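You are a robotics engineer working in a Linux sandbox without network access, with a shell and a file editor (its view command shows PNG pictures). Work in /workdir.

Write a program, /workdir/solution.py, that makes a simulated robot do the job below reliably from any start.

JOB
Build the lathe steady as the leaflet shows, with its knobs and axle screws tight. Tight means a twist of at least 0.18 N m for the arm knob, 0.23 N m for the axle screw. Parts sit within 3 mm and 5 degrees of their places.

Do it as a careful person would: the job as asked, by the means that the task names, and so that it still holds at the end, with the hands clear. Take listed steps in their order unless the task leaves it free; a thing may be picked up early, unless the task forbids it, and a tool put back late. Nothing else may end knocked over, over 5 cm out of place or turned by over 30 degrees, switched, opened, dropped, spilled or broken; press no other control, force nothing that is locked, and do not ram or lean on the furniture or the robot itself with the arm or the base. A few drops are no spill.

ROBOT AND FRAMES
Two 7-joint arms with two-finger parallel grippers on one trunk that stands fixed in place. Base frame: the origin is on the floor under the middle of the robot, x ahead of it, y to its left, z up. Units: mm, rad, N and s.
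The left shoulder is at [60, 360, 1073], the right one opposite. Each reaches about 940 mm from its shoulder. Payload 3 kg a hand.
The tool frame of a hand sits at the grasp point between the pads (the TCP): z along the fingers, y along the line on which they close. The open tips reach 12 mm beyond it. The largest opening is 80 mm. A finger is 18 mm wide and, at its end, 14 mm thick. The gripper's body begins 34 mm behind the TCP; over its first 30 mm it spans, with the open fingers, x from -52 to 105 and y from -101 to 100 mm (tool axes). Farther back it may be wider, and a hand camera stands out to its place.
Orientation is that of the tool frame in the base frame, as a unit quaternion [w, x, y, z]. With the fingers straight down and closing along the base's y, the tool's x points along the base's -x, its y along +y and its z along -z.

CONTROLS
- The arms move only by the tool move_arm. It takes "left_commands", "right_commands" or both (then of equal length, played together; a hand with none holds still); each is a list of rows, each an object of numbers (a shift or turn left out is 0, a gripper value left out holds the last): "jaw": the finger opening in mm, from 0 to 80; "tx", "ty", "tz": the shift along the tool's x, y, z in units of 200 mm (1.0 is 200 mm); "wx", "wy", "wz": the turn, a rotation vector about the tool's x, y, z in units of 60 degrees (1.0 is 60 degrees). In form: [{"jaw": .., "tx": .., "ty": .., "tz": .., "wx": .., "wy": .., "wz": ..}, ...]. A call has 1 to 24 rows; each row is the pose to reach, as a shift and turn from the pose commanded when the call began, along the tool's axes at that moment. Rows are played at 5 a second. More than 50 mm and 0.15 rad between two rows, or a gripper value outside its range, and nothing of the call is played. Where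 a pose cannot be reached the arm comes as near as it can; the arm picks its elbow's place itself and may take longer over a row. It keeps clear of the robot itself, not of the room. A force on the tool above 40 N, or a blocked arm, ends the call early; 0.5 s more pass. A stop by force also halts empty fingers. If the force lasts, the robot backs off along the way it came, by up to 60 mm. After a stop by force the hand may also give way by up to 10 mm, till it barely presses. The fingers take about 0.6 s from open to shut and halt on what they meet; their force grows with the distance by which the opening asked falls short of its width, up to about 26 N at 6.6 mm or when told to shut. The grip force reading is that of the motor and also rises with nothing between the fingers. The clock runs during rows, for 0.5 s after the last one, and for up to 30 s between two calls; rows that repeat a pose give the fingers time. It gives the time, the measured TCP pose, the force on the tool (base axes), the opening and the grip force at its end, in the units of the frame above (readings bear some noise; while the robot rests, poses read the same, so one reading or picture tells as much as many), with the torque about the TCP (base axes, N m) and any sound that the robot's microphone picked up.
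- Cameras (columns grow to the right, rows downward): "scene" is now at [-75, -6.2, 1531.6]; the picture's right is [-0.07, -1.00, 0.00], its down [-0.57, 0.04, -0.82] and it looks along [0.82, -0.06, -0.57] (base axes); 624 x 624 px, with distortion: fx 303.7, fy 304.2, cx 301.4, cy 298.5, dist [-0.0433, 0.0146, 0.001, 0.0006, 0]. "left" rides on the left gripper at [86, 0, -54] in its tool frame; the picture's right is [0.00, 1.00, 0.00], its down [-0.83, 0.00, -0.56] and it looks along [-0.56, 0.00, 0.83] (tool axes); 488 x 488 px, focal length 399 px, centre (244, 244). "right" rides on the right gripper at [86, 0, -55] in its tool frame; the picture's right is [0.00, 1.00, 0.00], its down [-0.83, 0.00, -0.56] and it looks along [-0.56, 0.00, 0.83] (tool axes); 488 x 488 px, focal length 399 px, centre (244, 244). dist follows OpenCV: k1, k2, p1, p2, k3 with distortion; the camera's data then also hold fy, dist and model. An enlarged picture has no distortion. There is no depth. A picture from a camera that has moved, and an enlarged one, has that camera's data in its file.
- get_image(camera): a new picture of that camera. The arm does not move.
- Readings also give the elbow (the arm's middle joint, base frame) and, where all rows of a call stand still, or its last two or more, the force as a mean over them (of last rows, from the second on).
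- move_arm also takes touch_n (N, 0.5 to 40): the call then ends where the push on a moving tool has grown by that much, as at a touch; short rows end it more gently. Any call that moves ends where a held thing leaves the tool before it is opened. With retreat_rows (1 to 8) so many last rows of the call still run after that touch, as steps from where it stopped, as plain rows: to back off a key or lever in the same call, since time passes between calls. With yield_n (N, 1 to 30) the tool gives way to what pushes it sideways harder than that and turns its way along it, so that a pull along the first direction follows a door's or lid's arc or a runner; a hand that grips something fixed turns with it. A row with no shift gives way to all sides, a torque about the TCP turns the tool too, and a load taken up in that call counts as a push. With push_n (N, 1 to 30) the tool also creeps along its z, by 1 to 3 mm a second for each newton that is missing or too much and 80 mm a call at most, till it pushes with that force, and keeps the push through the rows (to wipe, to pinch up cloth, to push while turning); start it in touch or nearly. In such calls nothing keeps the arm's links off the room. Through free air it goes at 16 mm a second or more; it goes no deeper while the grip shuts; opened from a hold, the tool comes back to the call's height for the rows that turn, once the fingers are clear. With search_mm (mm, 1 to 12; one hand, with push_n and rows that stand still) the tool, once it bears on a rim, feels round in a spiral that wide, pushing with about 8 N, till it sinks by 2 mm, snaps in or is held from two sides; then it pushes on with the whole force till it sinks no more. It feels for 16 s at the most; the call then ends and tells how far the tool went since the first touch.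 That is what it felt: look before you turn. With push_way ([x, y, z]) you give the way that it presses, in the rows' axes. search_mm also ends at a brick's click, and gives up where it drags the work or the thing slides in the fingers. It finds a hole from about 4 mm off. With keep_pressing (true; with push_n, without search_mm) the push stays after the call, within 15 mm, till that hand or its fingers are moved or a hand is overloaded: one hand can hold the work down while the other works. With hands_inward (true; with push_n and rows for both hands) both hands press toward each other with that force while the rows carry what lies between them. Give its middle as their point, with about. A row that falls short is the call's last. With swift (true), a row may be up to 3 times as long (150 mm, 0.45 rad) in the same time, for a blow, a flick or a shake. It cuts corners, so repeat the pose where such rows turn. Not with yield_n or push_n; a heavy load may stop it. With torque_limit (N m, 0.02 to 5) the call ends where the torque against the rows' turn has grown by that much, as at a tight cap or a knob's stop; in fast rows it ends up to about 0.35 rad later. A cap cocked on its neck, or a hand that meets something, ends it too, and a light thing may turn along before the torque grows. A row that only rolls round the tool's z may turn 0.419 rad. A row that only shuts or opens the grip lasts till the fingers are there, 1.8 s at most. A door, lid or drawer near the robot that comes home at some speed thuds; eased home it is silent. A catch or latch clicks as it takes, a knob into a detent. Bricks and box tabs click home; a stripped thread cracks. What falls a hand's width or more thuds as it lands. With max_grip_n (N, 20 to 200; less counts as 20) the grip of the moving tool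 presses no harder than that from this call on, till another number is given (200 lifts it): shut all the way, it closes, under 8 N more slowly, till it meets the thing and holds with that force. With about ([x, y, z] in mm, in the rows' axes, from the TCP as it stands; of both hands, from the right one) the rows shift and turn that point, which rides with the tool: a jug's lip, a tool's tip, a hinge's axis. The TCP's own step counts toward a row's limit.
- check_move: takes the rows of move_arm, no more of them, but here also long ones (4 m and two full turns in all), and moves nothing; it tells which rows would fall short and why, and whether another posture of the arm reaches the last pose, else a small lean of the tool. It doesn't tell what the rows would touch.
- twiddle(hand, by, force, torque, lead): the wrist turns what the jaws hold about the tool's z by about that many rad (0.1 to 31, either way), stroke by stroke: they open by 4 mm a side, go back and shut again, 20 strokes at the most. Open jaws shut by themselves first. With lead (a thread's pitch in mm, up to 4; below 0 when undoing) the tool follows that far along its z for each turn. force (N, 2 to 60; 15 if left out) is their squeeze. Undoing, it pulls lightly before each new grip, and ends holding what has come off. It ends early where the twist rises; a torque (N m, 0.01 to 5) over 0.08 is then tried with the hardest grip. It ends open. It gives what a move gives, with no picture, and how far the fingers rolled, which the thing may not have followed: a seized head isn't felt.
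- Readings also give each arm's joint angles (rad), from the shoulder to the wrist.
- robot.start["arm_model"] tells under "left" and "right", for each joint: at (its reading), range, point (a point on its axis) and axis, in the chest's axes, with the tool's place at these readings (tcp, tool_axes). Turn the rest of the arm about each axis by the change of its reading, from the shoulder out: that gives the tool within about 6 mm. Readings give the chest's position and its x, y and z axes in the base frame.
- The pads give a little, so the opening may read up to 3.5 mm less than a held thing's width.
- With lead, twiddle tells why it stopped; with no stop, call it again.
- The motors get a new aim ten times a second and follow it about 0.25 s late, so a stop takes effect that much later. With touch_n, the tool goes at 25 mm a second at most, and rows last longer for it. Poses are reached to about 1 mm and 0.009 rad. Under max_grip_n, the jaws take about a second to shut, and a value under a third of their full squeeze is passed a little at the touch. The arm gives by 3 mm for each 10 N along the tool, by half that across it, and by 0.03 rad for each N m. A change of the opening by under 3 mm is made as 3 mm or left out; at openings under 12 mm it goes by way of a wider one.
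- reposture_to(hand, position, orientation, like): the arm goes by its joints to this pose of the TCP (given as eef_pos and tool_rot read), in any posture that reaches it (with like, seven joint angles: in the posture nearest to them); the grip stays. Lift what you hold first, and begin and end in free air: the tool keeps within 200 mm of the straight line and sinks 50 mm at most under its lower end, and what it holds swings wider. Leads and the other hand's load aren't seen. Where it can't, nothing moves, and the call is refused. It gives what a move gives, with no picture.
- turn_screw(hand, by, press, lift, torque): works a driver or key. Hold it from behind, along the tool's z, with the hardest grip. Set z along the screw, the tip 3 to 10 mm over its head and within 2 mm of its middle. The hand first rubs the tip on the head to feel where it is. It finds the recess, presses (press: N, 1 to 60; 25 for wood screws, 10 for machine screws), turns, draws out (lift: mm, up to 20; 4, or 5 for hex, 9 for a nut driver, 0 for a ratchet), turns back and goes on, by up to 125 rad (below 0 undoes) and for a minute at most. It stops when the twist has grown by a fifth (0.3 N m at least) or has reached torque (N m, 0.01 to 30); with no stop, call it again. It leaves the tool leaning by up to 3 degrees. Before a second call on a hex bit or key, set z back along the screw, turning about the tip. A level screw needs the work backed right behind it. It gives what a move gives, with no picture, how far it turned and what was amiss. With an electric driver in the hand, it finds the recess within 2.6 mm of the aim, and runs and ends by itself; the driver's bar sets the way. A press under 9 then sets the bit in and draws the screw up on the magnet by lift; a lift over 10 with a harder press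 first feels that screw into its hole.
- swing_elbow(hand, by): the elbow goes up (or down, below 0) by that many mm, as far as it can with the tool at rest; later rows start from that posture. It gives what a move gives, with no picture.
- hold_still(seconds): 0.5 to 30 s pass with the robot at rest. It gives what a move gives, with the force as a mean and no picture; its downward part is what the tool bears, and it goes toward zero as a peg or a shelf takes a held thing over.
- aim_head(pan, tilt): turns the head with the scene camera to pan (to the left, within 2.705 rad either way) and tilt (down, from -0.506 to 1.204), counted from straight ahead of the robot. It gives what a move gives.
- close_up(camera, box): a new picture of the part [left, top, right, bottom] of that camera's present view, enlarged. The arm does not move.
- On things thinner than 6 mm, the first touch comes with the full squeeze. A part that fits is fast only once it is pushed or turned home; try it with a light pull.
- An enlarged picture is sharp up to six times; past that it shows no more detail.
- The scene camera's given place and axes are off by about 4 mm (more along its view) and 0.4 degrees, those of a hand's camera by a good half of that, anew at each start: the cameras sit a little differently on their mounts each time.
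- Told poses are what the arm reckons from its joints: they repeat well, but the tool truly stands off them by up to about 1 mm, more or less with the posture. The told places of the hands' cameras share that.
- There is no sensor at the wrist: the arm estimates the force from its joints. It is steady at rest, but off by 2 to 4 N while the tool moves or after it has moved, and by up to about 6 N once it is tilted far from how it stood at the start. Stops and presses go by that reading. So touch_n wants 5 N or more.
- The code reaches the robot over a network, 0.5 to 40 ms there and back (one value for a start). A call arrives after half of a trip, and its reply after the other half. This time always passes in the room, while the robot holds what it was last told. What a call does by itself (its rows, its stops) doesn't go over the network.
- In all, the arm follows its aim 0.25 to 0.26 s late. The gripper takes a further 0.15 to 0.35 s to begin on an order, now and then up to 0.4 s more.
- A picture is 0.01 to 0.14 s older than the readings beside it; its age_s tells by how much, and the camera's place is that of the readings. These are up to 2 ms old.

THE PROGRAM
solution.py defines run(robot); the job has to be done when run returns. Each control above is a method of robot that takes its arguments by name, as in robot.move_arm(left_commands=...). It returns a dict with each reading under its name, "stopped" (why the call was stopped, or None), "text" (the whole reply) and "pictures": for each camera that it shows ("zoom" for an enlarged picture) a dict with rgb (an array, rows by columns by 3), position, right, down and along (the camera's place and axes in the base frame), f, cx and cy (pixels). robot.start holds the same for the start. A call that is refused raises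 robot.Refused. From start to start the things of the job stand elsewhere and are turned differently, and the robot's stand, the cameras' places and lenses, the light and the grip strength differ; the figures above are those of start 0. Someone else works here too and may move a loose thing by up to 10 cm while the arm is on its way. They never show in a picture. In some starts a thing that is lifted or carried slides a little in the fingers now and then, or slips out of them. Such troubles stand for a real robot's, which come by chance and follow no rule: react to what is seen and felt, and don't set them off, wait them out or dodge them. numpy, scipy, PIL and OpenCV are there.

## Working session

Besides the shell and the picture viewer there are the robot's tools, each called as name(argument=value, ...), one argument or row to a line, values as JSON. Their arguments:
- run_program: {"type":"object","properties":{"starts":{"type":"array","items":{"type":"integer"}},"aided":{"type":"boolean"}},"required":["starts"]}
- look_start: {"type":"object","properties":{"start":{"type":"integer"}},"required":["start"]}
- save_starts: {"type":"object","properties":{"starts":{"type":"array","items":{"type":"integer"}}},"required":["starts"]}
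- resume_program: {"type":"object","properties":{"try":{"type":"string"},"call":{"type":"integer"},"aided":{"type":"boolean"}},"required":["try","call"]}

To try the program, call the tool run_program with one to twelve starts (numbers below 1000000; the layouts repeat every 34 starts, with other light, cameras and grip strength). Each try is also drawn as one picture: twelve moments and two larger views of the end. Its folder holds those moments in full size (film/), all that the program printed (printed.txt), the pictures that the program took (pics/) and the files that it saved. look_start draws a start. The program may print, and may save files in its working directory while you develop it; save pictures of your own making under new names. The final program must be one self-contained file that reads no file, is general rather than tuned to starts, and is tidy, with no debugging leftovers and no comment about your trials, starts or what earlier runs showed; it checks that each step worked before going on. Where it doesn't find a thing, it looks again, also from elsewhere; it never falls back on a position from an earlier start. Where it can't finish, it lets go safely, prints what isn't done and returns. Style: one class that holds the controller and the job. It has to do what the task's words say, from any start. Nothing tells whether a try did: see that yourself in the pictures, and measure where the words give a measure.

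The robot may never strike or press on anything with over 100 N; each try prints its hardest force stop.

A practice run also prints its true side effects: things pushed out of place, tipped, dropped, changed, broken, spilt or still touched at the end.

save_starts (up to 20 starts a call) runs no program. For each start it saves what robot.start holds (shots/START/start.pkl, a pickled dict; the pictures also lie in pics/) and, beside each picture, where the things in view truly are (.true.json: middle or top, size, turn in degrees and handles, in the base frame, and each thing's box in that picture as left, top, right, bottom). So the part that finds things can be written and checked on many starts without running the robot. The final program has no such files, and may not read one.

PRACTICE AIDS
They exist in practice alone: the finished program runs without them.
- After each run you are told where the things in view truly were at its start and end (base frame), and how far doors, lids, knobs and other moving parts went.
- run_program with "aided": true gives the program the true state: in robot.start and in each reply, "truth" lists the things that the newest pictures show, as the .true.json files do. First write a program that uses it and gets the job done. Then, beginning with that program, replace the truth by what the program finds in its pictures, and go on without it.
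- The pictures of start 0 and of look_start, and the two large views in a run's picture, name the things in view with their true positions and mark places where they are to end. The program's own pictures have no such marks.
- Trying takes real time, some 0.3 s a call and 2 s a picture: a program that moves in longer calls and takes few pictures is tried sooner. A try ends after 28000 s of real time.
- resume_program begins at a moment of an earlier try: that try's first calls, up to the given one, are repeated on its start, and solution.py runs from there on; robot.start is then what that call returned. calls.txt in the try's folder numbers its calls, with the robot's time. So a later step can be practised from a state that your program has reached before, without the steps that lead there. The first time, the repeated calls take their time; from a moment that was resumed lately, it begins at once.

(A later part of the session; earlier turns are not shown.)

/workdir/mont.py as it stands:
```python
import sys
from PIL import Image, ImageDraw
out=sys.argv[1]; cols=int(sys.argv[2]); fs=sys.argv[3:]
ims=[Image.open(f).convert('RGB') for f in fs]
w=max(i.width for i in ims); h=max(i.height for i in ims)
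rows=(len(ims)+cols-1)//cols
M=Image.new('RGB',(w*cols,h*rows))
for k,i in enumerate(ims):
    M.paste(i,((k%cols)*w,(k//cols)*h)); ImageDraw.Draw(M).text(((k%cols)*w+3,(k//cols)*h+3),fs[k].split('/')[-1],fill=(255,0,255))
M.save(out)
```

run_program(
  starts=[70,35,43,41],
)

```text
start 70: the program ran to its end; ended at 1713 s after 975 calls; force stops 0; side effects: none; picture: runs/030_start70/film.png
truly, at the start (base frame, mm): steady ring middle [755.0, -50.0, 772.0], turned -90.0 degrees; steady foot middle [821.0, 335.0, 764.0], turned 110.0 degrees; slotted arm middle [633.0, 260.0, 755.0], turned -84.0 degrees; clamp washer middle [708.0, 155.0, 753.0], turned -73.0 degrees; brass axle middle [607.0, -479.0, 755.0], turned 169.0 degrees; steady wheel middle [614.0, -279.0, 758.0], turned -40.0 degrees; slotted arm middle [666.0, 378.0, 746.0], turned -171.0 degrees; clamp washer middle [789.0, 118.0, 753.0], turned 170.0 degrees; brass axle middle [818.0, -340.0, 764.0], turned -8.0 degrees; steady wheel middle [788.0, -463.0, 754.0], turned -162.0 degrees; slotted arm middle [755.0, 275.0, 755.0], turned -90.0 degrees; clamp washer middle [907.0, 283.0, 753.0], turned -116.0 degrees; brass axle middle [688.0, -439.0, 764.0], turned -110.0 degrees; steady wheel middle [811.0, -275.0, 758.0], turned -75.0 degrees; arm knob middle [808.0, 174.0, 760.0], turned 146.0 degrees; axle screw middle [640.0, -384.0, 755.0], turned -70.0 degrees
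truly, at the end (base frame, mm): steady ring middle [712.0, -40.0, 772.0], turned -65.0 degrees; steady foot middle [661.0, 71.0, 782.0], turned -155.0 degrees; slotted arm middle [631.0, -43.0, 773.0], turned 175.0 degrees; clamp washer middle [614.0, -42.0, 783.0], turned 3.0 degrees; brass axle middle [741.0, -17.0, 788.0], turned -159.0 degrees; steady wheel middle [614.0, -279.0, 758.0], turned -40.0 degrees; slotted arm middle [754.0, -129.0, 773.0], turned -65.0 degrees; clamp washer middle [777.0, 34.0, 783.0], turned 156.0 degrees; brass axle middle [728.0, -281.0, 764.0], turned 172.0 degrees; steady wheel middle [788.0, -463.0, 754.0], turned -163.0 degrees; slotted arm middle [767.0, 19.0, 773.0], turned 54.0 degrees; clamp washer middle [761.0, -145.0, 783.0], turned 57.0 degrees; brass axle middle [735.0, -89.0, 788.0], turned -142.0 degrees; steady wheel middle [811.0, -275.0, 758.0], turned -75.0 degrees; arm knob middle [777.0, 34.0, 799.0], turned 86.0 degrees; axle screw middle [641.0, -384.0, 755.0], turned -70.0 degrees
Setback: the arm did not come away
Setback: the arm is not in the fingers
Setback: the axle does not sit on its seat
Setback: the axle would not go on its seat
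Setback: the axle would not go on its seat
Setback: the axle would not go on its seat
Setback: the axle would not go on its seat
Setback: the axle would not go on its seat
Setback: the axle would not go on its seat
Setback: the axle would not go on its seat
Giving up: too many setbacks
Not done: axle 2 is not mounted; axle 3 is not mounted; wheel 1 is not mounted; wheel 2 is not mounted; wheel 3 is not mounted; screw 1 is not mounted; screw 2 is not mounted; screw 3 is not mounted

start 35: the program ran to its end; ended at 1840 s after 975 calls; force stops 0; side effects: none; picture: runs/030_start35/film.png
truly, at the start (base frame, mm): steady ring middle [755.0, -50.0, 772.0], turned -90.0 degrees; steady foot middle [710.0, 378.0, 755.0], turned 11.0 degrees; slotted arm middle [635.0, 275.0, 755.0], turned -90.0 degrees; clamp washer middle [759.0, 165.0, 753.0], turned 8.0 degrees; brass axle middle [666.0, -480.0, 755.0], turned -147.0 degrees; steady wheel middle [635.0, -272.0, 758.0], turned -90.0 degrees; slotted arm middle [695.0, 275.0, 755.0], turned -90.0 degrees; clamp washer middle [842.0, 168.0, 753.0], turned 168.0 degrees; brass axle middle [747.0, -384.0, 764.0], turned 92.0 degrees; steady wheel middle [750.0, -501.0, 749.0], turned -83.0 degrees; slotted arm middle [755.0, 275.0, 755.0], turned -90.0 degrees; clamp washer middle [602.0, 87.0, 753.0], turned 57.0 degrees; brass axle middle [678.0, -304.0, 757.0], turned 0.0 degrees; steady wheel middle [919.0, -468.0, 749.0], turned 79.0 degrees; arm knob middle [872.0, 277.0, 760.0], turned -20.0 degrees; axle screw middle [798.0, -371.0, 755.0], turned -63.0 degrees
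truly, at the end (base frame, mm): steady ring middle [713.0, -47.0, 772.0], turned -65.0 degrees; steady foot middle [662.0, 63.0, 782.0], turned 25.0 degrees; slotted arm middle [755.0, -138.0, 773.0], turned -65.0 degrees; steady wheel middle [743.0, -24.0, 793.0], turned -104.0 degrees; slotted arm middle [632.0, -51.0, 773.0], turned 175.0 degrees; clamp washer middle [615.0, -49.0, 783.0], turned 97.0 degrees; steady wheel middle [737.0, -97.0, 793.0], turned -53.0 degrees; slotted arm middle [768.0, 13.0, 773.0], turned 55.0 degrees; clamp washer middle [762.0, -153.0, 783.0], turned -31.0 degrees; steady wheel middle [677.0, -55.0, 793.0], turned 15.0 degrees; arm knob middle [615.0, -49.0, 799.0], turned 149.0 degrees; arm knob middle [778.0, 26.0, 799.0], turned -91.0 degrees; arm knob middle [762.0, -153.0, 799.0], turned -38.0 degrees; tee handle hex key middle [864.0, -340.0, 810.0], turned -107.0 degrees; buffing cloth middle [778.0, -609.0, 759.0], its own corners [[666.0, -633.0, 741.0], [773.0, -630.0, 741.0], [901.0, -531.0, 741.0], [759.0, -664.0, 762.0]], 20% lying open
Setback: the key is not in its block
Setback: the key is not in its block
Setback: the key is not in its block
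Setback: the key is not in its block
Setback: the key is not in its block
Setback: the key is not in its block
Setback: the key is not in its block
Setback: the key is not in its block
Giving up: too many setbacks
Not done: screw 2 is not tight; screw 1 is not tight; screw 3 is not tight; the key is not in its block

start 43: the program ran to its end; ended at 2025 s after 994 calls; force stops 1, the hardest at 40 N; side effects: none; picture: runs/030_start43/film.png
truly, at the start (base frame, mm): steady ring middle [755.0, -50.0, 772.0], turned -90.0 degrees; steady foot middle [815.0, 275.0, 764.0], turned -90.0 degrees; slotted arm middle [610.0, 288.0, 755.0], turned 90.0 degrees; clamp washer middle [829.0, 152.0, 753.0], turned 1.0 degrees; brass axle middle [812.0, -349.0, 764.0], turned 40.0 degrees; steady wheel middle [650.0, -286.0, 758.0], turned -34.0 degrees; slotted arm middle [695.0, 275.0, 755.0], turned -90.0 degrees; clamp washer middle [639.0, 124.0, 753.0], turned 78.0 degrees; brass axle middle [663.0, -483.0, 755.0], turned -147.0 degrees; steady wheel middle [749.0, -269.0, 758.0], turned 163.0 degrees; slotted arm middle [754.0, 315.0, 755.0], turned -73.0 degrees; clamp washer middle [755.0, 165.0, 753.0], turned -90.0 degrees; brass axle middle [763.0, -374.0, 764.0], turned -86.0 degrees; steady wheel middle [825.0, -440.0, 758.0], turned 35.0 degrees; arm knob middle [868.0, 332.0, 760.0], turned 3.0 degrees; axle screw middle [688.0, -439.0, 755.0], turned -19.0 degrees
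truly, at the end (base frame, mm): steady ring middle [714.0, -41.0, 772.0], turned -65.0 degrees; steady foot middle [662.0, 69.0, 782.0], turned 25.0 degrees; slotted arm middle [757.0, -130.0, 773.0], turned -65.0 degrees; clamp washer middle [616.0, -43.0, 783.0], turned -32.0 degrees; brass axle middle [678.0, -48.0, 788.0], turned 21.0 degrees; steady wheel middle [678.0, -48.0, 793.0], turned -17.0 degrees; slotted arm middle [633.0, -45.0, 773.0], turned 175.0 degrees; clamp washer middle [764.0, -146.0, 783.0], turned 20.0 degrees; steady wheel middle [737.0, -89.0, 793.0], turned 178.0 degrees; slotted arm middle [769.0, 19.0, 773.0], turned 56.0 degrees; clamp washer middle [779.0, 33.0, 783.0], turned -71.0 degrees; brass axle middle [743.0, -18.0, 788.0], turned 92.0 degrees; steady wheel middle [743.0, -18.0, 793.0], turned 85.0 degrees; arm knob middle [779.0, 33.0, 799.0], turned 26.0 degrees; arm knob middle [764.0, -146.0, 799.0], turned 27.0 degrees; arm knob middle [616.0, -44.0, 799.0], turned 87.0 degrees
Setback: the left hand did not get where it was sent (stopped in row 8 (left hand): the held thing left the tool; the commanded pose is now the measured one)
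Setback: the knob is not in the fingers
Setback: the place for the knob is not free
Setback: the knob is not in the fingers
The lathe steady is built.

start 41: the program ran to its end; ended at 1862 s after 858 calls; force stops 0; side effects: none; picture: runs/030_start41/film.png
truly, at the start (base frame, mm): steady ring middle [755.0, -50.0, 772.0], turned -90.0 degrees; steady foot middle [815.0, 275.0, 764.0], turned -90.0 degrees; slotted arm middle [621.0, 195.0, 755.0], turned -117.0 degrees; clamp washer middle [694.0, 117.0, 753.0], turned 86.0 degrees; brass axle middle [593.0, -491.0, 755.0], turned -64.0 degrees; steady wheel middle [602.0, -387.0, 758.0], turned 3.0 degrees; slotted arm middle [652.0, 334.0, 755.0], turned 41.0 degrees; brass axle middle [601.0, -313.0, 764.0], turned -170.0 degrees; steady wheel middle [743.0, -497.0, 749.0], turned 15.0 degrees; slotted arm middle [798.0, 394.0, 746.0], turned -178.0 degrees; clamp washer middle [592.0, 107.0, 750.0], turned -35.0 degrees; brass axle middle [740.0, -363.0, 764.0], turned -46.0 degrees; steady wheel middle [811.0, -317.0, 758.0], turned -147.0 degrees; arm knob middle [748.0, 340.0, 760.0], turned 100.0 degrees; axle screw middle [817.0, -466.0, 746.0], turned -62.0 degrees; arm knob middle [757.0, 263.0, 760.0], turned -107.0 degrees
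truly, at the end (base frame, mm): steady ring middle [716.0, -45.0, 772.0], turned -66.0 degrees; steady foot middle [667.0, 67.0, 782.0], turned 24.0 degrees; slotted arm middle [756.0, -137.0, 773.0], turned -66.0 degrees; steady wheel middle [745.0, -22.0, 793.0], turned 119.0 degrees; slotted arm middle [634.0, -47.0, 773.0], turned 174.0 degrees; clamp washer middle [617.0, -45.0, 783.0], turned -162.0 degrees; steady wheel middle [739.0, -96.0, 793.0], turned 42.0 degrees; slotted arm middle [772.0, 14.0, 773.0], turned 53.0 degrees; clamp washer middle [762.0, -152.0, 783.0], turned -173.0 degrees; steady wheel middle [679.0, -51.0, 793.0], turned -34.0 degrees; arm knob middle [782.0, 27.0, 799.0], turned 27.0 degrees; arm knob middle [617.0, -45.0, 799.0], turned -154.0 degrees; arm knob middle [762.0, -152.0, 799.0], turned 141.0 degrees; tee handle hex key middle [864.0, -339.0, 810.0], turned -89.0 degrees; buffing cloth middle [778.0, -609.0, 759.0], its own corners [[666.0, -633.0, 741.0], [773.0, -630.0, 741.0], [901.0, -531.0, 741.0], [759.0, -664.0, 762.0]], 20% lying open
The lathe steady is built.
```

```bash
cd /workdir; grep -n '!!' runs/030_start70/log.txt | cut -c1-150; grep -n -B14 -A3 '!!' runs/030_start70/log.txt | grep -v -E "^[0-9]+-  *[0-9]+ +[0-9.]+ +(arm|foot|wheel|axle|screw|knob|washer)( \[|$)" | cut -c1-300 | head -90
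```

```text
88: 150  268.3   !! pick RuntimeError('the arm did not come away') 
90: 153  273.1   !! set_down RuntimeError('the arm is not in the fingers') 
355: 547 1034.0    !! confirm RuntimeError('the axle does not sit on its seat') 
399: 606 1131.7   !! mount RuntimeError('the axle would not go on its seat') 
438: 658 1209.2   !! mount RuntimeError('the axle would not go on its seat') 
478: 711 1287.2   !! mount RuntimeError('the axle would not go on its seat') 
518: 763 1364.7   !! mount RuntimeError('the axle would not go on its seat') 
558: 816 1446.9   !! mount RuntimeError('the axle would not go on its seat') 
599: 870 1532.7   !! mount RuntimeError('the axle would not go on its seat') 
638: 922 1617.4   !! mount RuntimeError('the axle would not go on its seat') 
74- 125  222.2  <plan PLAN idx None cost 14.8 | arm [666.4 378.5 740.1] tilt0.0>62 yaw-171.3 m0.96 | pick left [714.9 385.9 756.8] yaw8 lean0>-117 g(0, 180)[-49.    0.   16.7] open36 | put left [635.  145.8 767.8] yaw-89 lean0>53 g(0, 180)[-49.    0.   16.7] open44 
75- 128  229.6   seen arm [666.4 378.  740.1] tilt0.0>-172 yaw-171.4 m0.96 d [-0.04 -0.58  0.  ]
76- 131  234.5   lower left off [-0.45 -0.48  0.85] rot 0.3 F [-1.6, -1.0, 1.4] str 577
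77- 132  235.8   shut 27.6
78- 133  238.0  <pick True 
79- 134  239.6   * swing_elbow {'by': 300} [714.6 385.2 812.3] yaw8 lean0>-104 F [-1.4, -0.1, 0.0] Tz -0.02 w 27.6 None ['left hand out of reach, approached as far as the arm can: row 1']
80- 136  243.4   fit see_held d [-0.23 -0.17  0.78] r [ 0.  -0.3 -0.1] match 0.96/430 of 
81- 139  248.3   lower left off [ 0.14 -0.16 -0.57] rot 0.2 F [-1.7, -1.6, 0.1] str 534
82- 141  251.6  <plan PLAN idx 0 cost 7.2 | arm [635.2 194.7 749.2] tilt0.2>-157 yaw90.0 m0.96 | pick right [635.1 178.7 765.9] yaw90 lean0>22 g(0, 0)[-16.    0.   16.7] open44 | put right [ 750.8 -116.   783.8] yaw-63 lean0>-70 g(0, 0)[-16.    0.   16.7] open44 
83- 142  252.7   * swing_elbow {'by': 300} [634.9 145.7 823.1] yaw-90 lean0>108 F [-1.7, 1.8, -1.6] Tz -0.1 w 44.4 None ['left hand out of reach, approached as far as the arm can: row 1']
84- 145  260.3   seen arm [635.4 194.5 749.1] tilt0.0>-83 yaw89.8 m0.99 d [ 0.22 -0.17 -0.15]
85- 148  265.2   lower right off [-0.02  0.28  0.04] rot 0.2 F [0.0, -0.2, 0.7] str 707
86- 149  266.6   shut 27.1
87- 150  268.3   * move_arm {} [636.  178.2 820.8] yaw89 lean0>179 F [-0.4, 1.0, -0.3] Tz 0.0 w 0.0 stopped in row 8 (right hand): the held thing left the tool; the commanded pose is now the measured one 
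88: 150  268.3   !! pick RuntimeError('the arm did not come away') 
89- 150  268.3 >regroup
90: 153  273.1   !! set_down RuntimeError('the arm is not in the fingers') 
91- 153  273.1 >regroup
92- 174  302.1  fit fit_board d [-0.11  0.3  -0.  ] r [ 0.  0. -0.] match 0.84/1046
93- 174  302.1  fit regroup d [-0.36  0.27 -0.  ] r [-0.   0.  -0.1] match 0.87/4096
--
341- 538 1017.0    * move_arm {'push_n': 8, 'search_mm': 3} [739.2 -20.6 799.2] yaw56 lean0>42 F [-3.2, -2.0, 2.5] Tz 0.08 w 11.0 stopped in row 3 (right hand): it sank and bears again, or is held from two sides; the commanded pose is now t ['the right tool went since the first touch: [-3.3, -3.5, -
342- 538 1017.0   <insert True 
343- 541 1020.8    fit sight_ring d [-1.09  0.11 -0.01] r [0.1] match 0.88/997 of 
344- 541 1020.8    fit seat_in d [-0.08  0.15 -0.  ] r [-0.  0. -0.] match 0.74/159
345- 541 1020.8    fit see_seated d [-1.38 -2.88 -0.  ] r [1.] match 0.69/80 of 
346- 543 1023.3    fit sight_ring d [0.09 0.02 0.  ] r [-0.1] match 0.89/934 of 
347- 543 1023.3    fit seat_in d [-0.17  0.21  0.  ] r [-0. -0. -0.] match 0.73/150
348- 543 1023.3    fit see_seated d [-1.87 -2.95  0.  ] r [-0.8] match 0.64/76 of 
349- 545 1027.7    fit sight_ring d [0.17 0.13 0.01] r [-0.] match 0.87/1011 of 
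350- 545 1027.7    fit seat_in d [-0.13 -0.01 -0.  ] r [ 0.  0. -0.] match 0.64/147
351- 545 1027.7    fit see_seated d [ 2.06 -2.38  0.  ] r [0.1] match 0.62/74 of 
352- 547 1034.0    fit sight_ring d [-0.35 -0.24  0.03] r [0.1] match 0.82/1199 of 
353- 547 1034.0    fit seat_in d [-0.26  0.   -0.  ] r [-0. -0. -0.] match 0.61/149
354- 547 1034.0    fit see_seated d [-2.69  0.23  0.  ] r [1.2] match 0.60/74 of 
355: 547 1034.0    !! confirm RuntimeError('the axle does not sit on its seat') 
356- 547 1034.0 >regroup
357- 563 1062.0  fit fit_board d [-0.33 -0.69 -0.  ] r [0. 0. 0.] match 0.83/867
358- 563 1062.0  fit regroup d [-0.6  -0.11 -0.  ] r [-0.   0.   0.1] match 0.85/3766
--
385- 595 1119.6    lower right off [ 0.18 -0.41 30.28] rot 0.2 F [0.9, 1.3, -0.1] str 678
386- 595 1119.6   <insert False 
387- 598 1122.5   fit see_held d [ 0.45  0.01 -0.26] r [-0.   0.5  0. ] match 0.87/83 of 
388- 599 1122.5   fit sight_ring d [ 0.32 -0.18  0.  ] r [0.] match 0.90/666 of 
389- 599 1122.5   fit seat_in d [0.03 0.17 0.  ] r [-0. -0. -0.] match 0.72/87
390- 600 1124.8    * move_arm {'touch_n': 8.0} [741.3 -17.1 829.8] yaw24 lean0>12 F [-0.1, 1.3, 0.1] Tz 0.14 w 11.0 stopped in row 2 (right hand): the force on the tool changed by as much as was asked; the commanded pose now l 
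391- 600 1124.8    lower right off [-0.17 -0.14 30.04] rot 0.1 F [-0.1, 1.3, 0.1] str 676
392- 600 1124.8   <insert False 
393- 603 1127.7   fit see_held d [ 0.33  0.04 -0.22] r [-0.   0.3  0. ] match 0.86/83 of 
394- 604 1127.7   fit sight_ring d [-0.07  0.06 -0.03] r [-0.] match 0.92/725 of 
395- 604 1127.7   fit seat_in d [-0.01  0.16 -0.  ] r [-0.  0. -0.] match 0.72/108
396- 605 1130.0    * move_arm {'touch_n': 8.0} [740.7 -17.1 829.8] yaw24 lean0>26 F [1.6, 0.6, 1.5] Tz 0.06 w 11.0 stopped in row 2 (right hand): the force on the tool changed by as much as was asked; the commanded pose now l 
397- 605 1130.0    lower right off [-0.85 -0.23 30.28] rot 0.4 F [1.6, 0.6, 1.5] str 675
398- 605 1130.0   <insert False 
399: 606 1131.7   !! mount RuntimeError('the axle would not go on its seat') 
400- 606 1131.7 >regroup
401- 609 1136.2   fit see_held d [ 0.44 -0.01 -0.29] r [-0.   0.5  0. ] match 0.86/82 of 
402- 612 1141.3   lower right off [0.08 0.37 0.63] rot 0.3 F [-0.1, 2.0, 2.6] str 585
--
424- 647 1197.2    lower right off [ 0.23  0.3  30.05] rot 0.1 F [0.7, -0.4, 0.0] str 677
425- 647 1197.2   <insert False 
426- 650 1200.1   fit see_held d [ 0.11  0.02 -0.1 ] r [-0.   0.2 -0. ] match 0.91/99 of 
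427- 651 1200.1   fit sight_ring d [-0.25  0.08 -0.  ] r [-0.] match 0.91/743 of 
428- 651 1200.1   fit seat_in d [-0.16  0.2  -0.  ] r [-0.  0. -0.] match 0.72/93
429- 652 1202.5    * move_arm {'touch_n': 8.0} [741.3 -17.4 829.9] yaw84 lean0>87 F [0.1, 0.7, -0.1] Tz 0.19 w 11.0 stopped in row 2 (right hand): the force on the tool changed by as much as was asked; the commanded pose now l 
430- 652 1202.5    lower right off [ 0.49 -0.42 29.95] rot 0.1 F [0.1, 0.7, -0.1] str 676
431- 652 1202.5   <insert False 
432- 655 1205.4   fit see_held d [ 0.18  0.03 -0.1 ] r [-0.   0.2 -0. ] match 0.91/92 of 
433- 656 1205.4   fit sight_ring d [ 0.16  0.06 -0.02] r [0.] match 0.86/764 of 
434- 656 1205.4   fit seat_in d [-0.14  0.21 -0.  ] r [-0.  0.  0.] match 0.75/101
435- 657 1207.5    * move_arm {'touch_n': 8.0} [740.9 -17.2 829.8] yaw84 lean0>60 F [0.4, 0.5, 1.0] Tz 0.1 w 11.0 stopped in row 2 (right hand): the force on the tool changed by as much as was asked; the commanded pose now l 
436- 657 1207.5    lower right off [-0.11 -0.36 29.96] rot 0.3 F [0.4, 0.5, 1.0] str 676
437- 657 1207.5   <insert False 
438: 658 1209.2   !! mount RuntimeError('the axle would not go on its seat') 
439- 658 1209.2 >regroup
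440- 661 1213.9   fit see_held d [-0.   -0.   -0.05] r [-0.  0. -0.] match 0.88/87 of 
441- 664 1219.1   lower right off [ 0.47 -0.64  0.06] rot 0.1 F [0.5, 0.8, 1.6] str 587
--
464- 700 1275.2    lower right off [ 1.15  0.15 30.7 ] rot 0.4 F [0.1, 1.4, 0.6] str 677
465- 700 1275.2   <insert False 
466- 703 1278.1   fit see_held d [ 0.09 -0.04 -0.04] r [-0.   0.1 -0. ] match 0.85/82 of 
467- 704 1278.1   fit sight_ring d [-0.03  0.21  0.01] r [0.] match 0.86/837 of 
468- 704 1278.1   fit seat_in d [-0.09  0.04 -0.  ] r [-0.  0.  0.] match 0.74/116
469- 705 1280.4    * move_arm {'touch_n': 8.0} [741.7 -17.2 830.1] yaw-5 lean0>42 F [-0.9, 0.9, 1.3] Tz 0.16 w 11.0 stopped in row 2 (right hand): the force on the tool changed by as much as was asked; the commanded pose now l 
470- 705 1280.4    lower right off [ 0.76 -0.15 30.53] rot 0.2 F [-0.9, 0.9, 1.3] str 677
471- 705 1280.4   <insert False 
472- 708 1283.3   fit see_held d [ 0.16 -0.   -0.02] r [-0.   0.1  0. ] match 0.86/82 of 
473- 709 1283.3   fit sight_ring d [0.08 0.03 0.04] r [-0.1] match 0.85/823 of 
474- 709 1283.3   fit seat_in d [-0.07  0.07 -0.  ] r [-0.  0. -0.] match 0.72/114
475- 710 1285.5    * move_arm {'touch_n': 8.0} [741.3 -17.2 830.1] yaw-5 lean0>53 F [0.2, 0.4, 1.0] Tz 0.17 w 11.0 stopped in row 2 (right hand): the force on the tool changed by as much as was asked; the commanded pose now l 
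```

```bash
cd /workdir; grep -n 'key' runs/030_start35/log.txt | cut -c1-220 | head -40
```

```text
6:  49   65.1  fit fit_key d [0.52 0.74 0.53] r [ 1.9 -1.1  0.1] match 0.87/360
7:  49   65.1  fit fit_key d [0.11 0.05 0.38] r [ 0.  -0.2 -0. ] match 0.87/360
8:  49   65.1  stock: ring [754.5 -62.9 748.6] tilt0.0>0 yaw-90.3 key [ 864.  -339.2  751.6] tilt2.3>-123 yaw89.9 missing {}
513: 842 1557.1  >take_key
514: 844 1563.2   fit fit_key d [ 0.26 -0.28 -0.02] r [-0.7 -0.7 -1.1] match 0.21/167
515: 844 1563.2   fit fit_key d [-0.01 -0.11 -0.08] r [-0.4 -0.   0. ] match 0.24/168
516: 844 1563.2   !! take_key RuntimeError('the key is not in its block') 
520: 859 1587.1  stock: ring [717.9 -57.6 749.3] tilt0.0>-61 yaw-65.5 key [ 864.  -339.2  751.6] tilt2.3>-123 yaw89.9 missing {}
529: 859 1587.1  >take_key
530: 862 1601.0   fit fit_key d [ 0.08 -0.8  -0.02] r [-2.1 -0.3 -0.6] match 0.25/171
531: 862 1601.0   fit fit_key d [-0.04 -0.04  0.01] r [-0.   0.  -0.1] match 0.26/171
532: 862 1601.0   !! take_key RuntimeError('the key is not in its block') 
536: 877 1624.9  stock: ring [717.2 -57.7 749.3] tilt0.0>-62 yaw-65.4 key [ 864.  -339.2  751.6] tilt2.3>-123 yaw89.9 missing {}
545: 877 1624.9  >take_key
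546: 880 1638.9   fit fit_key d [ 0.14 -0.73  0.01] r [-1.9 -0.5 -0.7] match 0.26/170
547: 880 1638.9   fit fit_key d [-0.03 -0.03  0.03] r [-0.  0. -0.] match 0.26/170
548: 880 1638.9   !! take_key RuntimeError('the key is not in its block') 
553: 896 1664.6  stock: ring [717.7 -58.2 749.3] tilt0.0>-61 yaw-65.4 key [ 864.  -339.2  751.6] tilt2.3>-123 yaw89.9 missing {}
562: 896 1664.6  >take_key
563: 899 1678.8   fit fit_key d [ 0.34 -0.86 -0.17] r [-2.4 -0.9 -1.4] match 0.26/170
564: 899 1678.8   fit fit_key d [-0.03 -0.1  -0.06] r [-0.3  0.1  0.2] match 0.28/170
565: 899 1678.8   !! take_key RuntimeError('the key is not in its block') 
570: 915 1704.5  stock: ring [717.9 -58.2 749.3] tilt0.0>-62 yaw-65.5 key [ 864.  -339.2  751.6] tilt2.3>-123 yaw89.9 missing {}
579: 915 1704.5  >take_key
580: 918 1718.2   fit fit_key d [ 0.13 -0.71  0.  ] r [-1.9 -0.3 -1.2] match 0.24/170
581: 918 1718.2   fit fit_key d [ 0.04 -0.   -0.02] r [-0.  -0.1 -0.4] match 0.24/170
582: 918 1718.2   !! take_key RuntimeError('the key is not in its block') 
586: 933 1742.1  stock: ring [717.8 -58.1 749.3] tilt0.0>-63 yaw-65.4 key [ 864.  -339.2  751.6] tilt2.3>-123 yaw89.9 missing {}
595: 933 1742.1  >take_key
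596: 936 1756.2   fit fit_key d [ 0.26 -0.78 -0.17] r [-2.2 -0.7 -0.7] match 0.28/172
597: 936 1756.2   fit fit_key d [-0.04 -0.15 -0.03] r [-0.4  0.1  0.2] match 0.29/172
598: 936 1756.2   !! take_key RuntimeError('the key is not in its block') 
603: 952 1782.5  stock: ring [718.  -58.4 749.3] tilt0.0>-65 yaw-65.6 key [ 864.  -339.2  751.6] tilt2.3>-123 yaw89.9 missing {}
612: 952 1782.5  >take_key
613: 955 1796.6   fit fit_key d [ 0.17 -0.84  0.07] r [-2.2 -0.5 -1.6] match 0.30/172
614: 955 1796.6   fit fit_key d [-0.03 -0.06  0.1 ] r [-0.1  0.   0. ] match 0.29/172
615: 955 1796.6   !! take_key RuntimeError('the key is not in its block') 
619: 970 1820.5  stock: ring [718.1 -57.6 749.3] tilt0.0>-66 yaw-65.4 key [ 864.  -339.2  751.6] tilt2.3>-123 yaw89.9 missing {}
628: 970 1820.5  >take_key
629: 973 1834.8   fit fit_key d [ 0.14 -0.34  0.09] r [-0.8 -0.4 -1.2] match 0.22/168
```

```bash
cd /workdir; sed -n 325,356p runs/030_start70/log.txt | cut -c1-420; ls runs/030_start70/f05[2-4]*; python3 mont.py pics/m.png 3 runs/030_start70/f0533*.jpg runs/030_start70/f0534*.jpg runs/030_start70/f0541_see_seated.jpg runs/030_start70/f0543_see_seated.jpg runs/030_start70/f0545_see_seated.jpg runs/030_start70/f0547_see_seated.jpg
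```

```text
 520  980.6   <insert True 
 523  984.1    fit sight_ring d [0.56 0.52 0.01] r [-0.2] match 0.84/943 of 
 523  984.1    fit seat_in d [-0.05 -0.06 -0.  ] r [ 0. -0.  0.] match 0.95/164
 523  984.1    fit see_seated d [-0.35 -0.14  0.02] r [-1.1] match 0.93/78 of 
 523  984.1 >add axle
 523  984.1  <plan PLAN idx 1 cost 5.3 | axle [ 606.3 -479.   740.1] tilt0.0>74 yaw-2.9 m0.81 | pick right [ 606.3 -479.   767.1] yaw12 lean0>-105 g(0, 0)[ 0.  0. 27.] open28 | put right [742.6 -17.2 800.2] yaw54 lean0>-44 g(0, 0)[ 0.  0. 27.] open28 
 525  987.9   seen axle [ 607.3 -479.   740.1] tilt0.0>174 yaw-7.3 m0.91 d [ 1.05 -0.03  0.  ]
 528  993.0   lower right off [-0.1  -0.47  0.45] rot 0.3 F [0.8, 1.5, 0.1] str 482
 529  994.3   shut 11.3
 530  996.4  <pick True 
 530  996.4  >mount 1
 533 1000.3   fit see_held d [-0.01 -0.05  0.27] r [ 0. -0. -0.] match 0.94/100 of 
 534 1000.3   fit sight_ring d [-0.42 -0.2  -0.02] r [0.1] match 0.88/791 of 
 534 1000.3   fit seat_in d [-0.08  0.08  0.  ] r [ 0.  0. -0.] match 0.97/112
 537 1005.5    * move_arm {'touch_n': 8.0} [742.  -17.3 805.5] yaw54 lean0>162 F [0.0, 1.0, 0.1] Tz 0.04 w 11.3 stopped in row 7 (right hand): the force on the tool changed by as much as was asked; the commanded pose now l 
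 537 1005.5    lower right off [-0.04 -0.08  5.08] rot 0.3 F [0.0, 1.0, 0.1] str 678
 538 1017.0    * move_arm {'push_n': 8, 'search_mm': 3} [739.2 -20.6 799.2] yaw56 lean0>42 F [-3.2, -2.0, 2.5] Tz 0.08 w 11.0 stopped in row 3 (right hand): it sank and bears again, or is held from two sides; the commanded pose is now t ['the right tool went since the first touch: [-3.3, -3.5, -1.2]']
 538 1017.0   <insert True 
 541 1020.8    fit sight_ring d [-1.09  0.11 -0.01] r [0.1] match 0.88/997 of 
 541 1020.8    fit seat_in d [-0.08  0.15 -0.  ] r [-0.  0. -0.] match 0.74/159
 541 1020.8    fit see_seated d [-1.38 -2.88 -0.  ] r [1.] match 0.69/80 of 
 543 1023.3    fit sight_ring d [0.09 0.02 0.  ] r [-0.1] match 0.89/934 of 
 543 1023.3    fit seat_in d [-0.17  0.21  0.  ] r [-0. -0. -0.] match 0.73/150
 543 1023.3    fit see_seated d [-1.87 -2.95  0.  ] r [-0.8] match 0.64/76 of 
 545 1027.7    fit sight_ring d [0.17 0.13 0.01] r [-0.] match 0.87/1011 of 
 545 1027.7    fit seat_in d [-0.13 -0.01 -0.  ] r [ 0.  0. -0.] match 0.64/147
 545 1027.7    fit see_seated d [ 2.06 -2.38  0.  ] r [0.1] match 0.62/74 of 
 547 1034.0    fit sight_ring d [-0.35 -0.24  0.03] r [0.1] match 0.82/1199 of 
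 547 1034.0    fit seat_in d [-0.26  0.   -0.  ] r [-0. -0. -0.] match 0.61/149
 547 1034.0    fit see_seated d [-2.69  0.23  0.  ] r [1.2] match 0.60/74 of 
 547 1034.0    !! confirm RuntimeError('the axle does not sit on its seat') 
 547 1034.0 >regroup
runs/030_start70/f0523_see_seated.jpg
runs/030_start70/f0523_sight_ring.jpg
runs/030_start70/f0525_pick.jpg
runs/030_start70/f0533_see_held.jpg
runs/030_start70/f0534_sight_ring.jpg
runs/030_start70/f0541_see_seated.jpg
runs/030_start70/f0541_sight_ring.jpg
runs/030_start70/f0543_see_seated.jpg
runs/030_start70/f0543_sight_ring.jpg
runs/030_start70/f0545_see_seated.jpg
runs/030_start70/f0545_sight_ring.jpg
runs/030_start70/f0547_see_seated.jpg
runs/030_start70/f0547_sight_ring.jpg
```

View /workdir/pics/m.png

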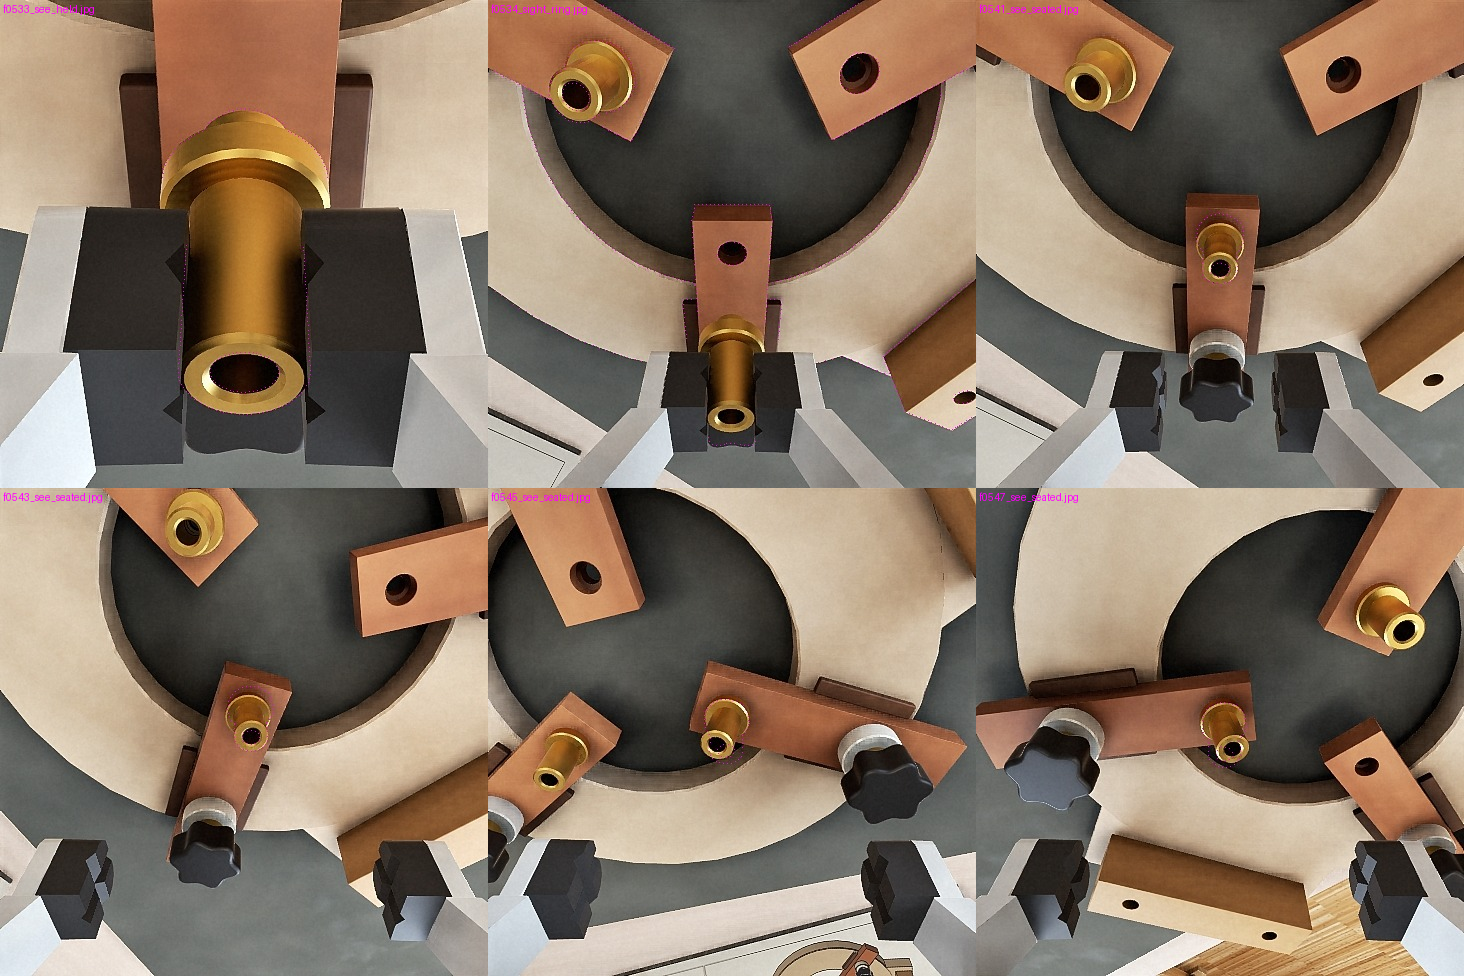

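```bash
cd /workdir; cat rep.py; python3 - <<'EOF'
import cv2,numpy as np
ims=[]
for f,(x,y) in (('f0523_see_seated',(244,250)),('f0541_see_seated',(244,250)),('f0543_see_seated',(250,232)),('f0545_see_seated',(235,240)),('f0547_see_seated',(252,245))):
    im=cv2.imread(f'runs/030_start70/{f}.jpg'); ims.append(cv2.resize(im[y-55:y+55,x-55:x+55],None,fx=4,fy=4,interpolation=cv2.INTER_CUBIC))
im=cv2.imread('runs/030_start70/f0594_sight_ring.jpg'); 
import glob; fs=sorted(glob.glob('runs/030_start70/f059*_sight_ring.jpg')); print(fs); im=cv2.imread(fs[0]); ims.append(cv2.resize(im[195:305,189:299],None,fx=4,fy=4,interpolation=cv2.INTER_CUBIC))
cv2.imwrite('pics/m.png',np.vstack([np.hstack(ims[:3]),np.hstack(ims[3:])]))
EOF
sed -n 356,386p runs/030_start70/log.txt | cut -c1-260
```

```text
# replay of a real run's pictures: b = at(run, call) -> Builder with the last saved state <= call, whose look() gives that call's picture
exec(open('/workdir/dev.py').read())
import pickle
np.set_printoptions(precision=2, suppress=True, linewidth=200)
def picture(f):
    p=json.load(open(f[:-4]+'.json')); p['rgb']=np.array(Image.open(f).convert('RGB')); return p
def cam(p):
    U,_,V=np.linalg.svd(np.c_[p['right'],p['down'],p['along']]); return pose(p['position'],U@V)
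def pics(run):
    calls=[(int(l.split()[0]),l.split()[3]) for l in open(f'/workdir/runs/{run}/calls.txt') if l.split()[3] in('get_image','close_up')]
    files=[f for f in sorted(glob.glob(f'/workdir/runs/{run}/pics/*.png'),key=lambda f:int(os.path.basename(f).split('_')[0])) if not os.path.basename(f).startswith('000')]
    return dict(zip([c for c,_ in calls],files))
def at(run,call,state=None,jaw=40):
    b=Builder.__new__(Builder); b.resets=[]; b.phantoms=[]
    for f in sorted(glob.glob(f'/workdir/runs/{run}/state*.pkl')):
        if int(f[-8:-4])<=(state or call):
            s=pickle.load(open(f,'rb')); bench=s.pop('bench'); vars(b).update(s)
            if bench is not None: b.bench=bench.astype(np.float32)
    f=pics(run)[call]; b.hand='left' if 'left' in os.path.basename(f) else 'right'; p=picture(f)
    T=cam(p)@inverse(pose([86,0,-54.5],np.array([[0,1,0],[-.829,0,-.559],[-.559,0,.829]]).T))
    b.tool=lambda hand:T; b.jaw=lambda hand:jaw
    b.call=lambda *a,**k:{'pictures':{'left':p,'right':p,'zoom':p}}
    return b
def survey(run, first=18, state=None):
    """the Builder after the survey, and the stations of tiles"""
    P=pics(run); calls=[c for c in P if c>=first and 'zoom' in P[c]][:24]
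    b=at(run,calls[0],state or int(sorted(glob.glob(f'/workdir/runs/{run}/state*.pkl'))[0][-8:-4])); tiles=[]
    starts={h:picture(f'/workdir/runs/{run}/pics/000_{h}.png') for h in HANDS}
    for k,c in enumerate(calls):
        hand=STATIONS[k//4][0]; p=picture(P[c])
        T=cam(p)@inverse(pose([86,0,-54.5],np.array([[0,1,0],[-.829,0,-.559],[-.559,0,.829]]).T))
        b.tool=lambda hand:T; b.jaw=lambda hand:80; b.call=lambda *a,**k:{'pictures':{'zoom':p}}
        tiles.append(b.look(hand,[0,0,1,1]))
    return b,[tiles[i:i+4] for i in range(0,24,4)]
['runs/030_start70/f0594_sight_ring.jpg', 'runs/030_start70/f0599_sight_ring.jpg']
 547 1034.0 >regroup
 563 1062.0  fit fit_board d [-0.33 -0.69 -0.  ] r [0. 0. 0.] match 0.83/867
 563 1062.0  fit regroup d [-0.6  -0.11 -0.  ] r [-0.   0.   0.1] match 0.85/3766
 563 1062.0  stock: ring [716.5 -51.4 749.2] tilt0.0>-69 yaw-65.1 key [ 864.4 -339.4  751.4] tilt2.2>-126 yaw90.2 missing {'axle': 1}
 563 1062.0      arm
 563 1062.0      foot
 563 1062.0      wheel [ 788 -463  754] t18 m0.89; [ 811 -276  758] t0 m0.92; [ 613 -280  758] t0 m0.85;
 563 1062.0      axle [ 818 -341  764] t0 m0.87;
 563 1062.0      screw [ 654 -490  746] t79 m0.87; [ 640 -385  755] t79 m0.69; [ 579 -358  746] t80 m0.92;
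 563 1062.0      knob
 563 1062.0      washer
 563 1062.0 >add axle
 563 1062.0  <plan PLAN idx None cost 10.4 | axle [ 817.6 -340.7  749.1] tilt0.0>157 yaw24.6 m0.87 | pick right [ 812.5 -337.1  775.1] yaw-35 lean27>-35 g(27, 0)[-6.2  0.  26.1] open28 | put right [ 729.  -284.6  775.9] yaw135 lean27>135 g(27, 0)[-6.2  0.  26.
 567 1075.5   seen axle [ 818.7 -339.9  749.1] tilt0.0>-106 yaw28.6 m0.90 d [1.1  0.78 0.  ]
 570 1080.3   lower right off [0.1  0.09 0.66] rot 0.2 F [0.8, 1.3, 0.8] str 624
 571 1081.7   shut 10.8
 572 1083.8  <pick True 
 577 1092.4   fit see_held d [ 0.09 -0.23  1.46] r [ 0.5 -0.8 -0.2] match 0.95/61 of 
 580 1097.3   lower right off [-0.29 -0.35 -0.18] rot 0.2 F [-0.6, -0.5, -0.8] str 658
 582 1100.8  <plan PLAN idx 1 cost 3.0 | axle [ 724.3 -280.5  749.1] tilt0.1>-32 yaw134.8 m0.87 | pick right [ 724.4 -280.6  776.1] yaw29 lean0>147 g(0, 0)[ 0.  0. 27.] open28 | put right [740.3 -17.4 800.2] yaw24 lean0>114 g(0, 0)[ 0.  0. 27.] open28 
 584 1104.8   seen axle [ 725.  -280.6  749.1] tilt0.0>-103 yaw132.3 m0.88 d [ 0.64 -0.06 -0.02]
 587 1109.7   lower right off [-0.39 -0.07  0.15] rot 0.5 F [0.2, -0.4, 0.9] str 588
 588 1111.0   shut 11.0
 589 1113.2  <pick True 
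 589 1113.2  >mount 1
 593 1117.2   fit see_held d [-0.06 -0.06 -0.12] r [-0.  -0.1  0. ] match 0.87/83 of 
 594 1117.2   fit sight_ring d [ 0.6   0.29 -0.03] r [-0.] match 0.91/675 of 
 594 1117.2   fit seat_in d [ 0.    0.16 -0.  ] r [-0.  0. -0.] match 0.77/105
 595 1119.6    * move_arm {'touch_n': 8.0} [741.1 -17.3 830.3] yaw24 lean0>102 F [0.9, 1.3, -0.1] Tz 0.13 w 11.0 stopped in row 2 (right hand): the force on the tool changed by as much as was asked; the commanded pose now l 
 595 1119.6    lower right off [ 0.18 -0.41 30.28] rot 0.2 F [0.9, 1.3, -0.1] str 678
 595 1119.6   <insert False 
```

View /workdir/pics/m.png

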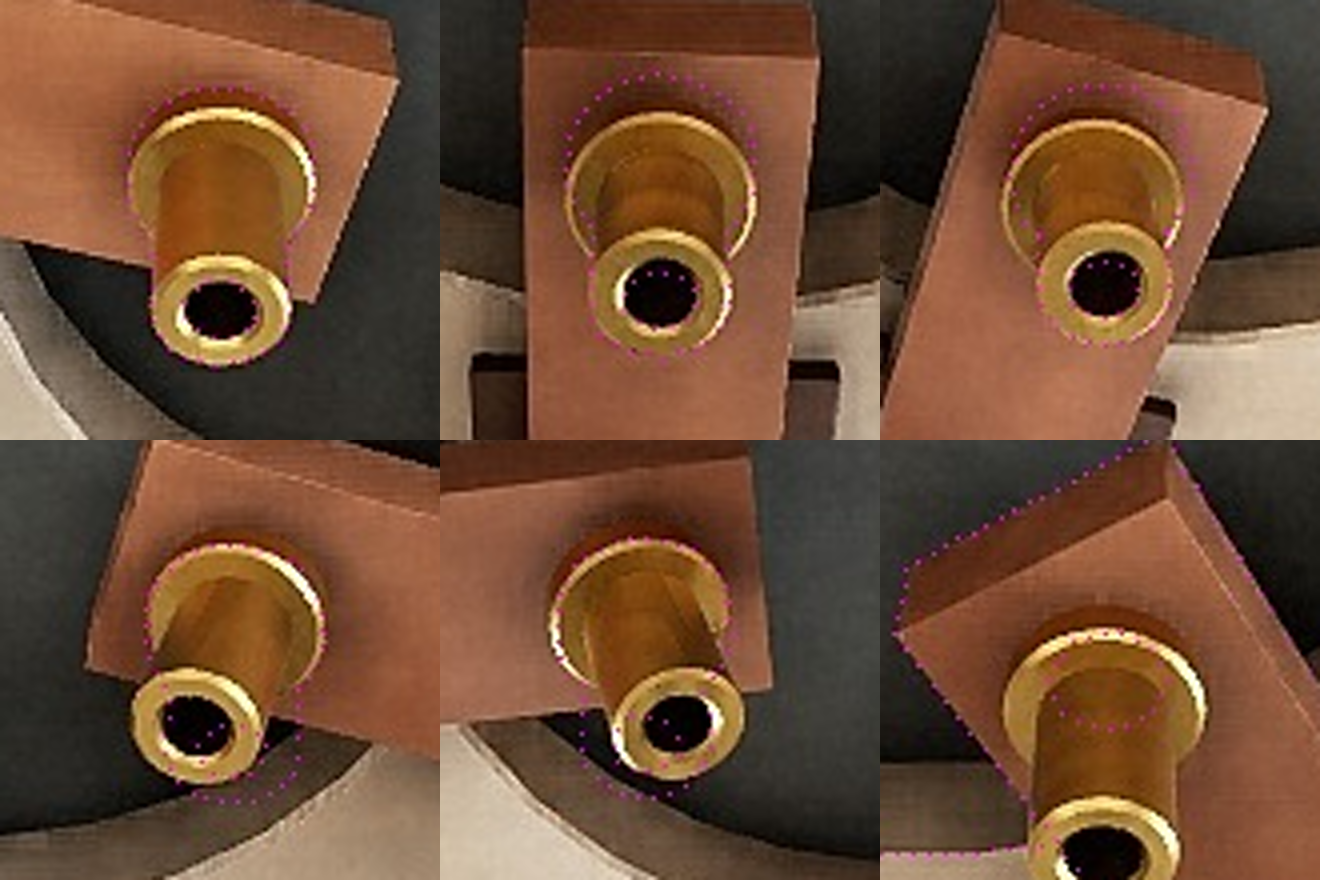

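```bash
cd /workdir; grep -E "<plan|\* (move|swing)" runs/030_start35/log.txt | grep -v -E "torque_limit|swing_elbow|push_n': 5" | awk '$1>480' | cut -c1-330
```

```text
 481  901.4  <plan PLAN idx None cost 12.4 | axle [ 746.2 -383.9  748.7] tilt0.0>139 yaw-4.4 m0.92 | pick right [ 746.4 -381.3  777.2] yaw-94 lean26>85 g(-27, 0)[-2.6  0.  28.6] open17 | put right [ 721.2 -305.7  778. ] yaw29 lean27>-150 g(-27, 0)[-2.6  0.  28.6] open28 
 498  933.7  <plan PLAN idx 1 cost 3.0 | axle [ 723.8 -304.3  748.7] tilt0.3>-51 yaw29.6 m0.92 | pick right [ 723.8 -304.4  775.7] yaw29 lean0>128 g(0, 0)[ 0.  0. 27.] open28 | put right [743.5 -24.9 800.1] yaw54 lean0>71 g(0, 0)[ 0.  0. 27.] open28 
 516  957.1  <plan PLAN idx None cost 18.3 | axle [ 677.4 -318.2  759.2] tilt99.0>89 yaw-44.6 m0.81 | pick right [ 677.4 -291.5  764.9] yaw89 lean36>-90 g(63, 0)[-9.8  0.  25.5] open17 | put right [ 603.2 -533.9  765.9] yaw29 lean62>29 g(63, 0)[-9.8  0.  25.5] open28 
 534  987.2  <plan PLAN idx 2 cost 4.9 | axle [ 611.8 -529.5  739.7] tilt0.2>-146 yaw29.8 m0.81 | pick right [ 611.7 -529.5  766.7] yaw0 lean0>33 g(0, 0)[ 0.  0. 27.] open28 | put right [676.3 -54.6 800.2] yaw54 lean0>75 g(0, 0)[ 0.  0. 27.] open28 
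 553 1017.7  <plan PLAN idx 0 cost 2.9 | wheel [ 749.3 -499.9  739.3] tilt0.0>120 yaw-6.2 m0.86 | pick right [ 749.3 -499.9  756.3] yaw8 lean0>-59 g(0, 0)[ 0.  0. 17.] open54 | put right [735.7 -98.7 801.4] yaw38 lean0>89 g(0, 0)[ 0.  0. 17.] open54 
 569 1046.6  <plan PLAN idx 1 cost 4.9 | wheel [ 634.2 -270.6  748.3] tilt0.0>168 yaw-6.6 m0.92 | pick right [ 634.2 -270.6  765.3] yaw68 lean0>-11 g(0, 0)[ 0.  0. 17.] open54 | put right [743.5 -25.  801.2] yaw53 lean0>92 g(0, 0)[ 0.  0. 17.] open54 
 585 1074.2  <plan PLAN idx None cost 26.1 | wheel [ 919.7 -468.3  739.3] tilt0.0>-158 yaw-1.8 m0.88 | pick right [ 908.9 -463.9  759.3] yaw157 lean21>-22 g(21, 0)[-11.    4.1  20. ] open46 | put right [ 671.7 -521.7  762.3] yaw39 lean20>-140 g(21, 0)[-11.    4.1  20. ] open54 (3s)
 601 1106.7  <plan PLAN idx 2 cost 3.8 | wheel [ 663.  -529.4  739.3] tilt0.1>-13 yaw-119.9 m0.88 | pick right [ 663.  -529.5  756.3] yaw0 lean0>166 g(0, 0)[ 0.  0. 17.] open54 | put right [676.3 -54.5 801.3] yaw54 lean0>98 g(0, 0)[ 0.  0. 17.] open54 
 617 1133.5  <plan PLAN idx 1 cost 14.8 | screw [ 818.3 -373.8  751.5] tilt80.0>172 yaw-172.9 m0.86 | pick right [ 797.1 -371.1  765.2] yaw-7 lean16>-7 g(-63, 0)[ 9.8  0.  23.5] open10 | put right [733.9 -21.6 818.1] yaw158 lean62>-21 g(-63, 0)[ 9.8  0.  23.5] open21 
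 679 1249.0  <plan PLAN idx 0 cost 7.5 | screw [ 643.5 -334.8  764.9] tilt101.3>90 yaw-131.9 m0.64 | pick right [ 643.3 -309.7  767.7] yaw90 lean47>-89 g(54, 0)[-7.7  0.  24.1] open21 | put right [ 735.1 -104.6  819.1] yaw84 lean54>84 g(54, 0)[-7.7  0.  24.1] open21 
 681 1255.0  <plan PLAN idx None cost 15.1 | screw [ 597.2 -437.7  752.6] tilt95.4>-39 yaw-149.7 m0.76 | pick right [ 615.4 -456.7  760.1] yaw-38 lean23>89 g(81, 0)[-10.4   0.   25.2] open13 | put right [ 633.9 -481.4  760. ] yaw-90 lean6>-170 g(81, 0)[-10.4   0.   25.2] open21 
 696 1282.8  <plan PLAN idx 0 cost 6.0 | screw [ 633.2 -458.2  742.4] tilt79.8>-89 yaw-121.8 m0.76 | pick right [ 633.2 -481.2  755.6] yaw90 lean25>90 g(-54, 0)[ 8.9  0.  25. ] open21 | put right [ 732.7 -105.3  819.5] yaw-110 lean54>69 g(-54, 0)[ 8.9  0.  25. ] open21 
 760 1400.4  <plan PLAN idx None cost 16.0 | screw [ 662.8 -327.9  751.4] tilt80.0>126 yaw176.1 m0.64 | pick right [ 649.9 -308.8  764.5] yaw127 lean6>-152 g(81, 0)[-8.9  0.  24.9] open10 | put right [ 666.1 -279.6  767.5] yaw-30 lean6>-110 g(81, 0)[-8.9  0.  24.9] open21 
 763 1411.3  <plan PLAN idx None cost 11.0 | screw [ 665.5 -333.7  764.4] tilt98.3>124 yaw-100.8 m0.64 | pick right [ 652.2 -310.8  769.5] yaw125 lean28>-80 g(72, 0)[-9.   0.  25.4] open21 | put right [ 666.4 -279.2  767.8] yaw0 lean8>180 g(72, 0)[-9.   0.  25.4] open21 
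 778 1436.8  <plan PLAN idx 2 cost 5.9 | screw [ 642.5 -279.7  751.5] tilt80.2>0 yaw-0.9 m0.64 | pick right [ 665.5 -279.6  764. ] yaw-179 lean17>-179 g(-63, 0)[ 8.5  0.  24.8] open21 | put right [674.4 -61.1 819.2] yaw-110 lean63>69 g(-63, 0)[ 8.5  0.  24.8] open21 
```

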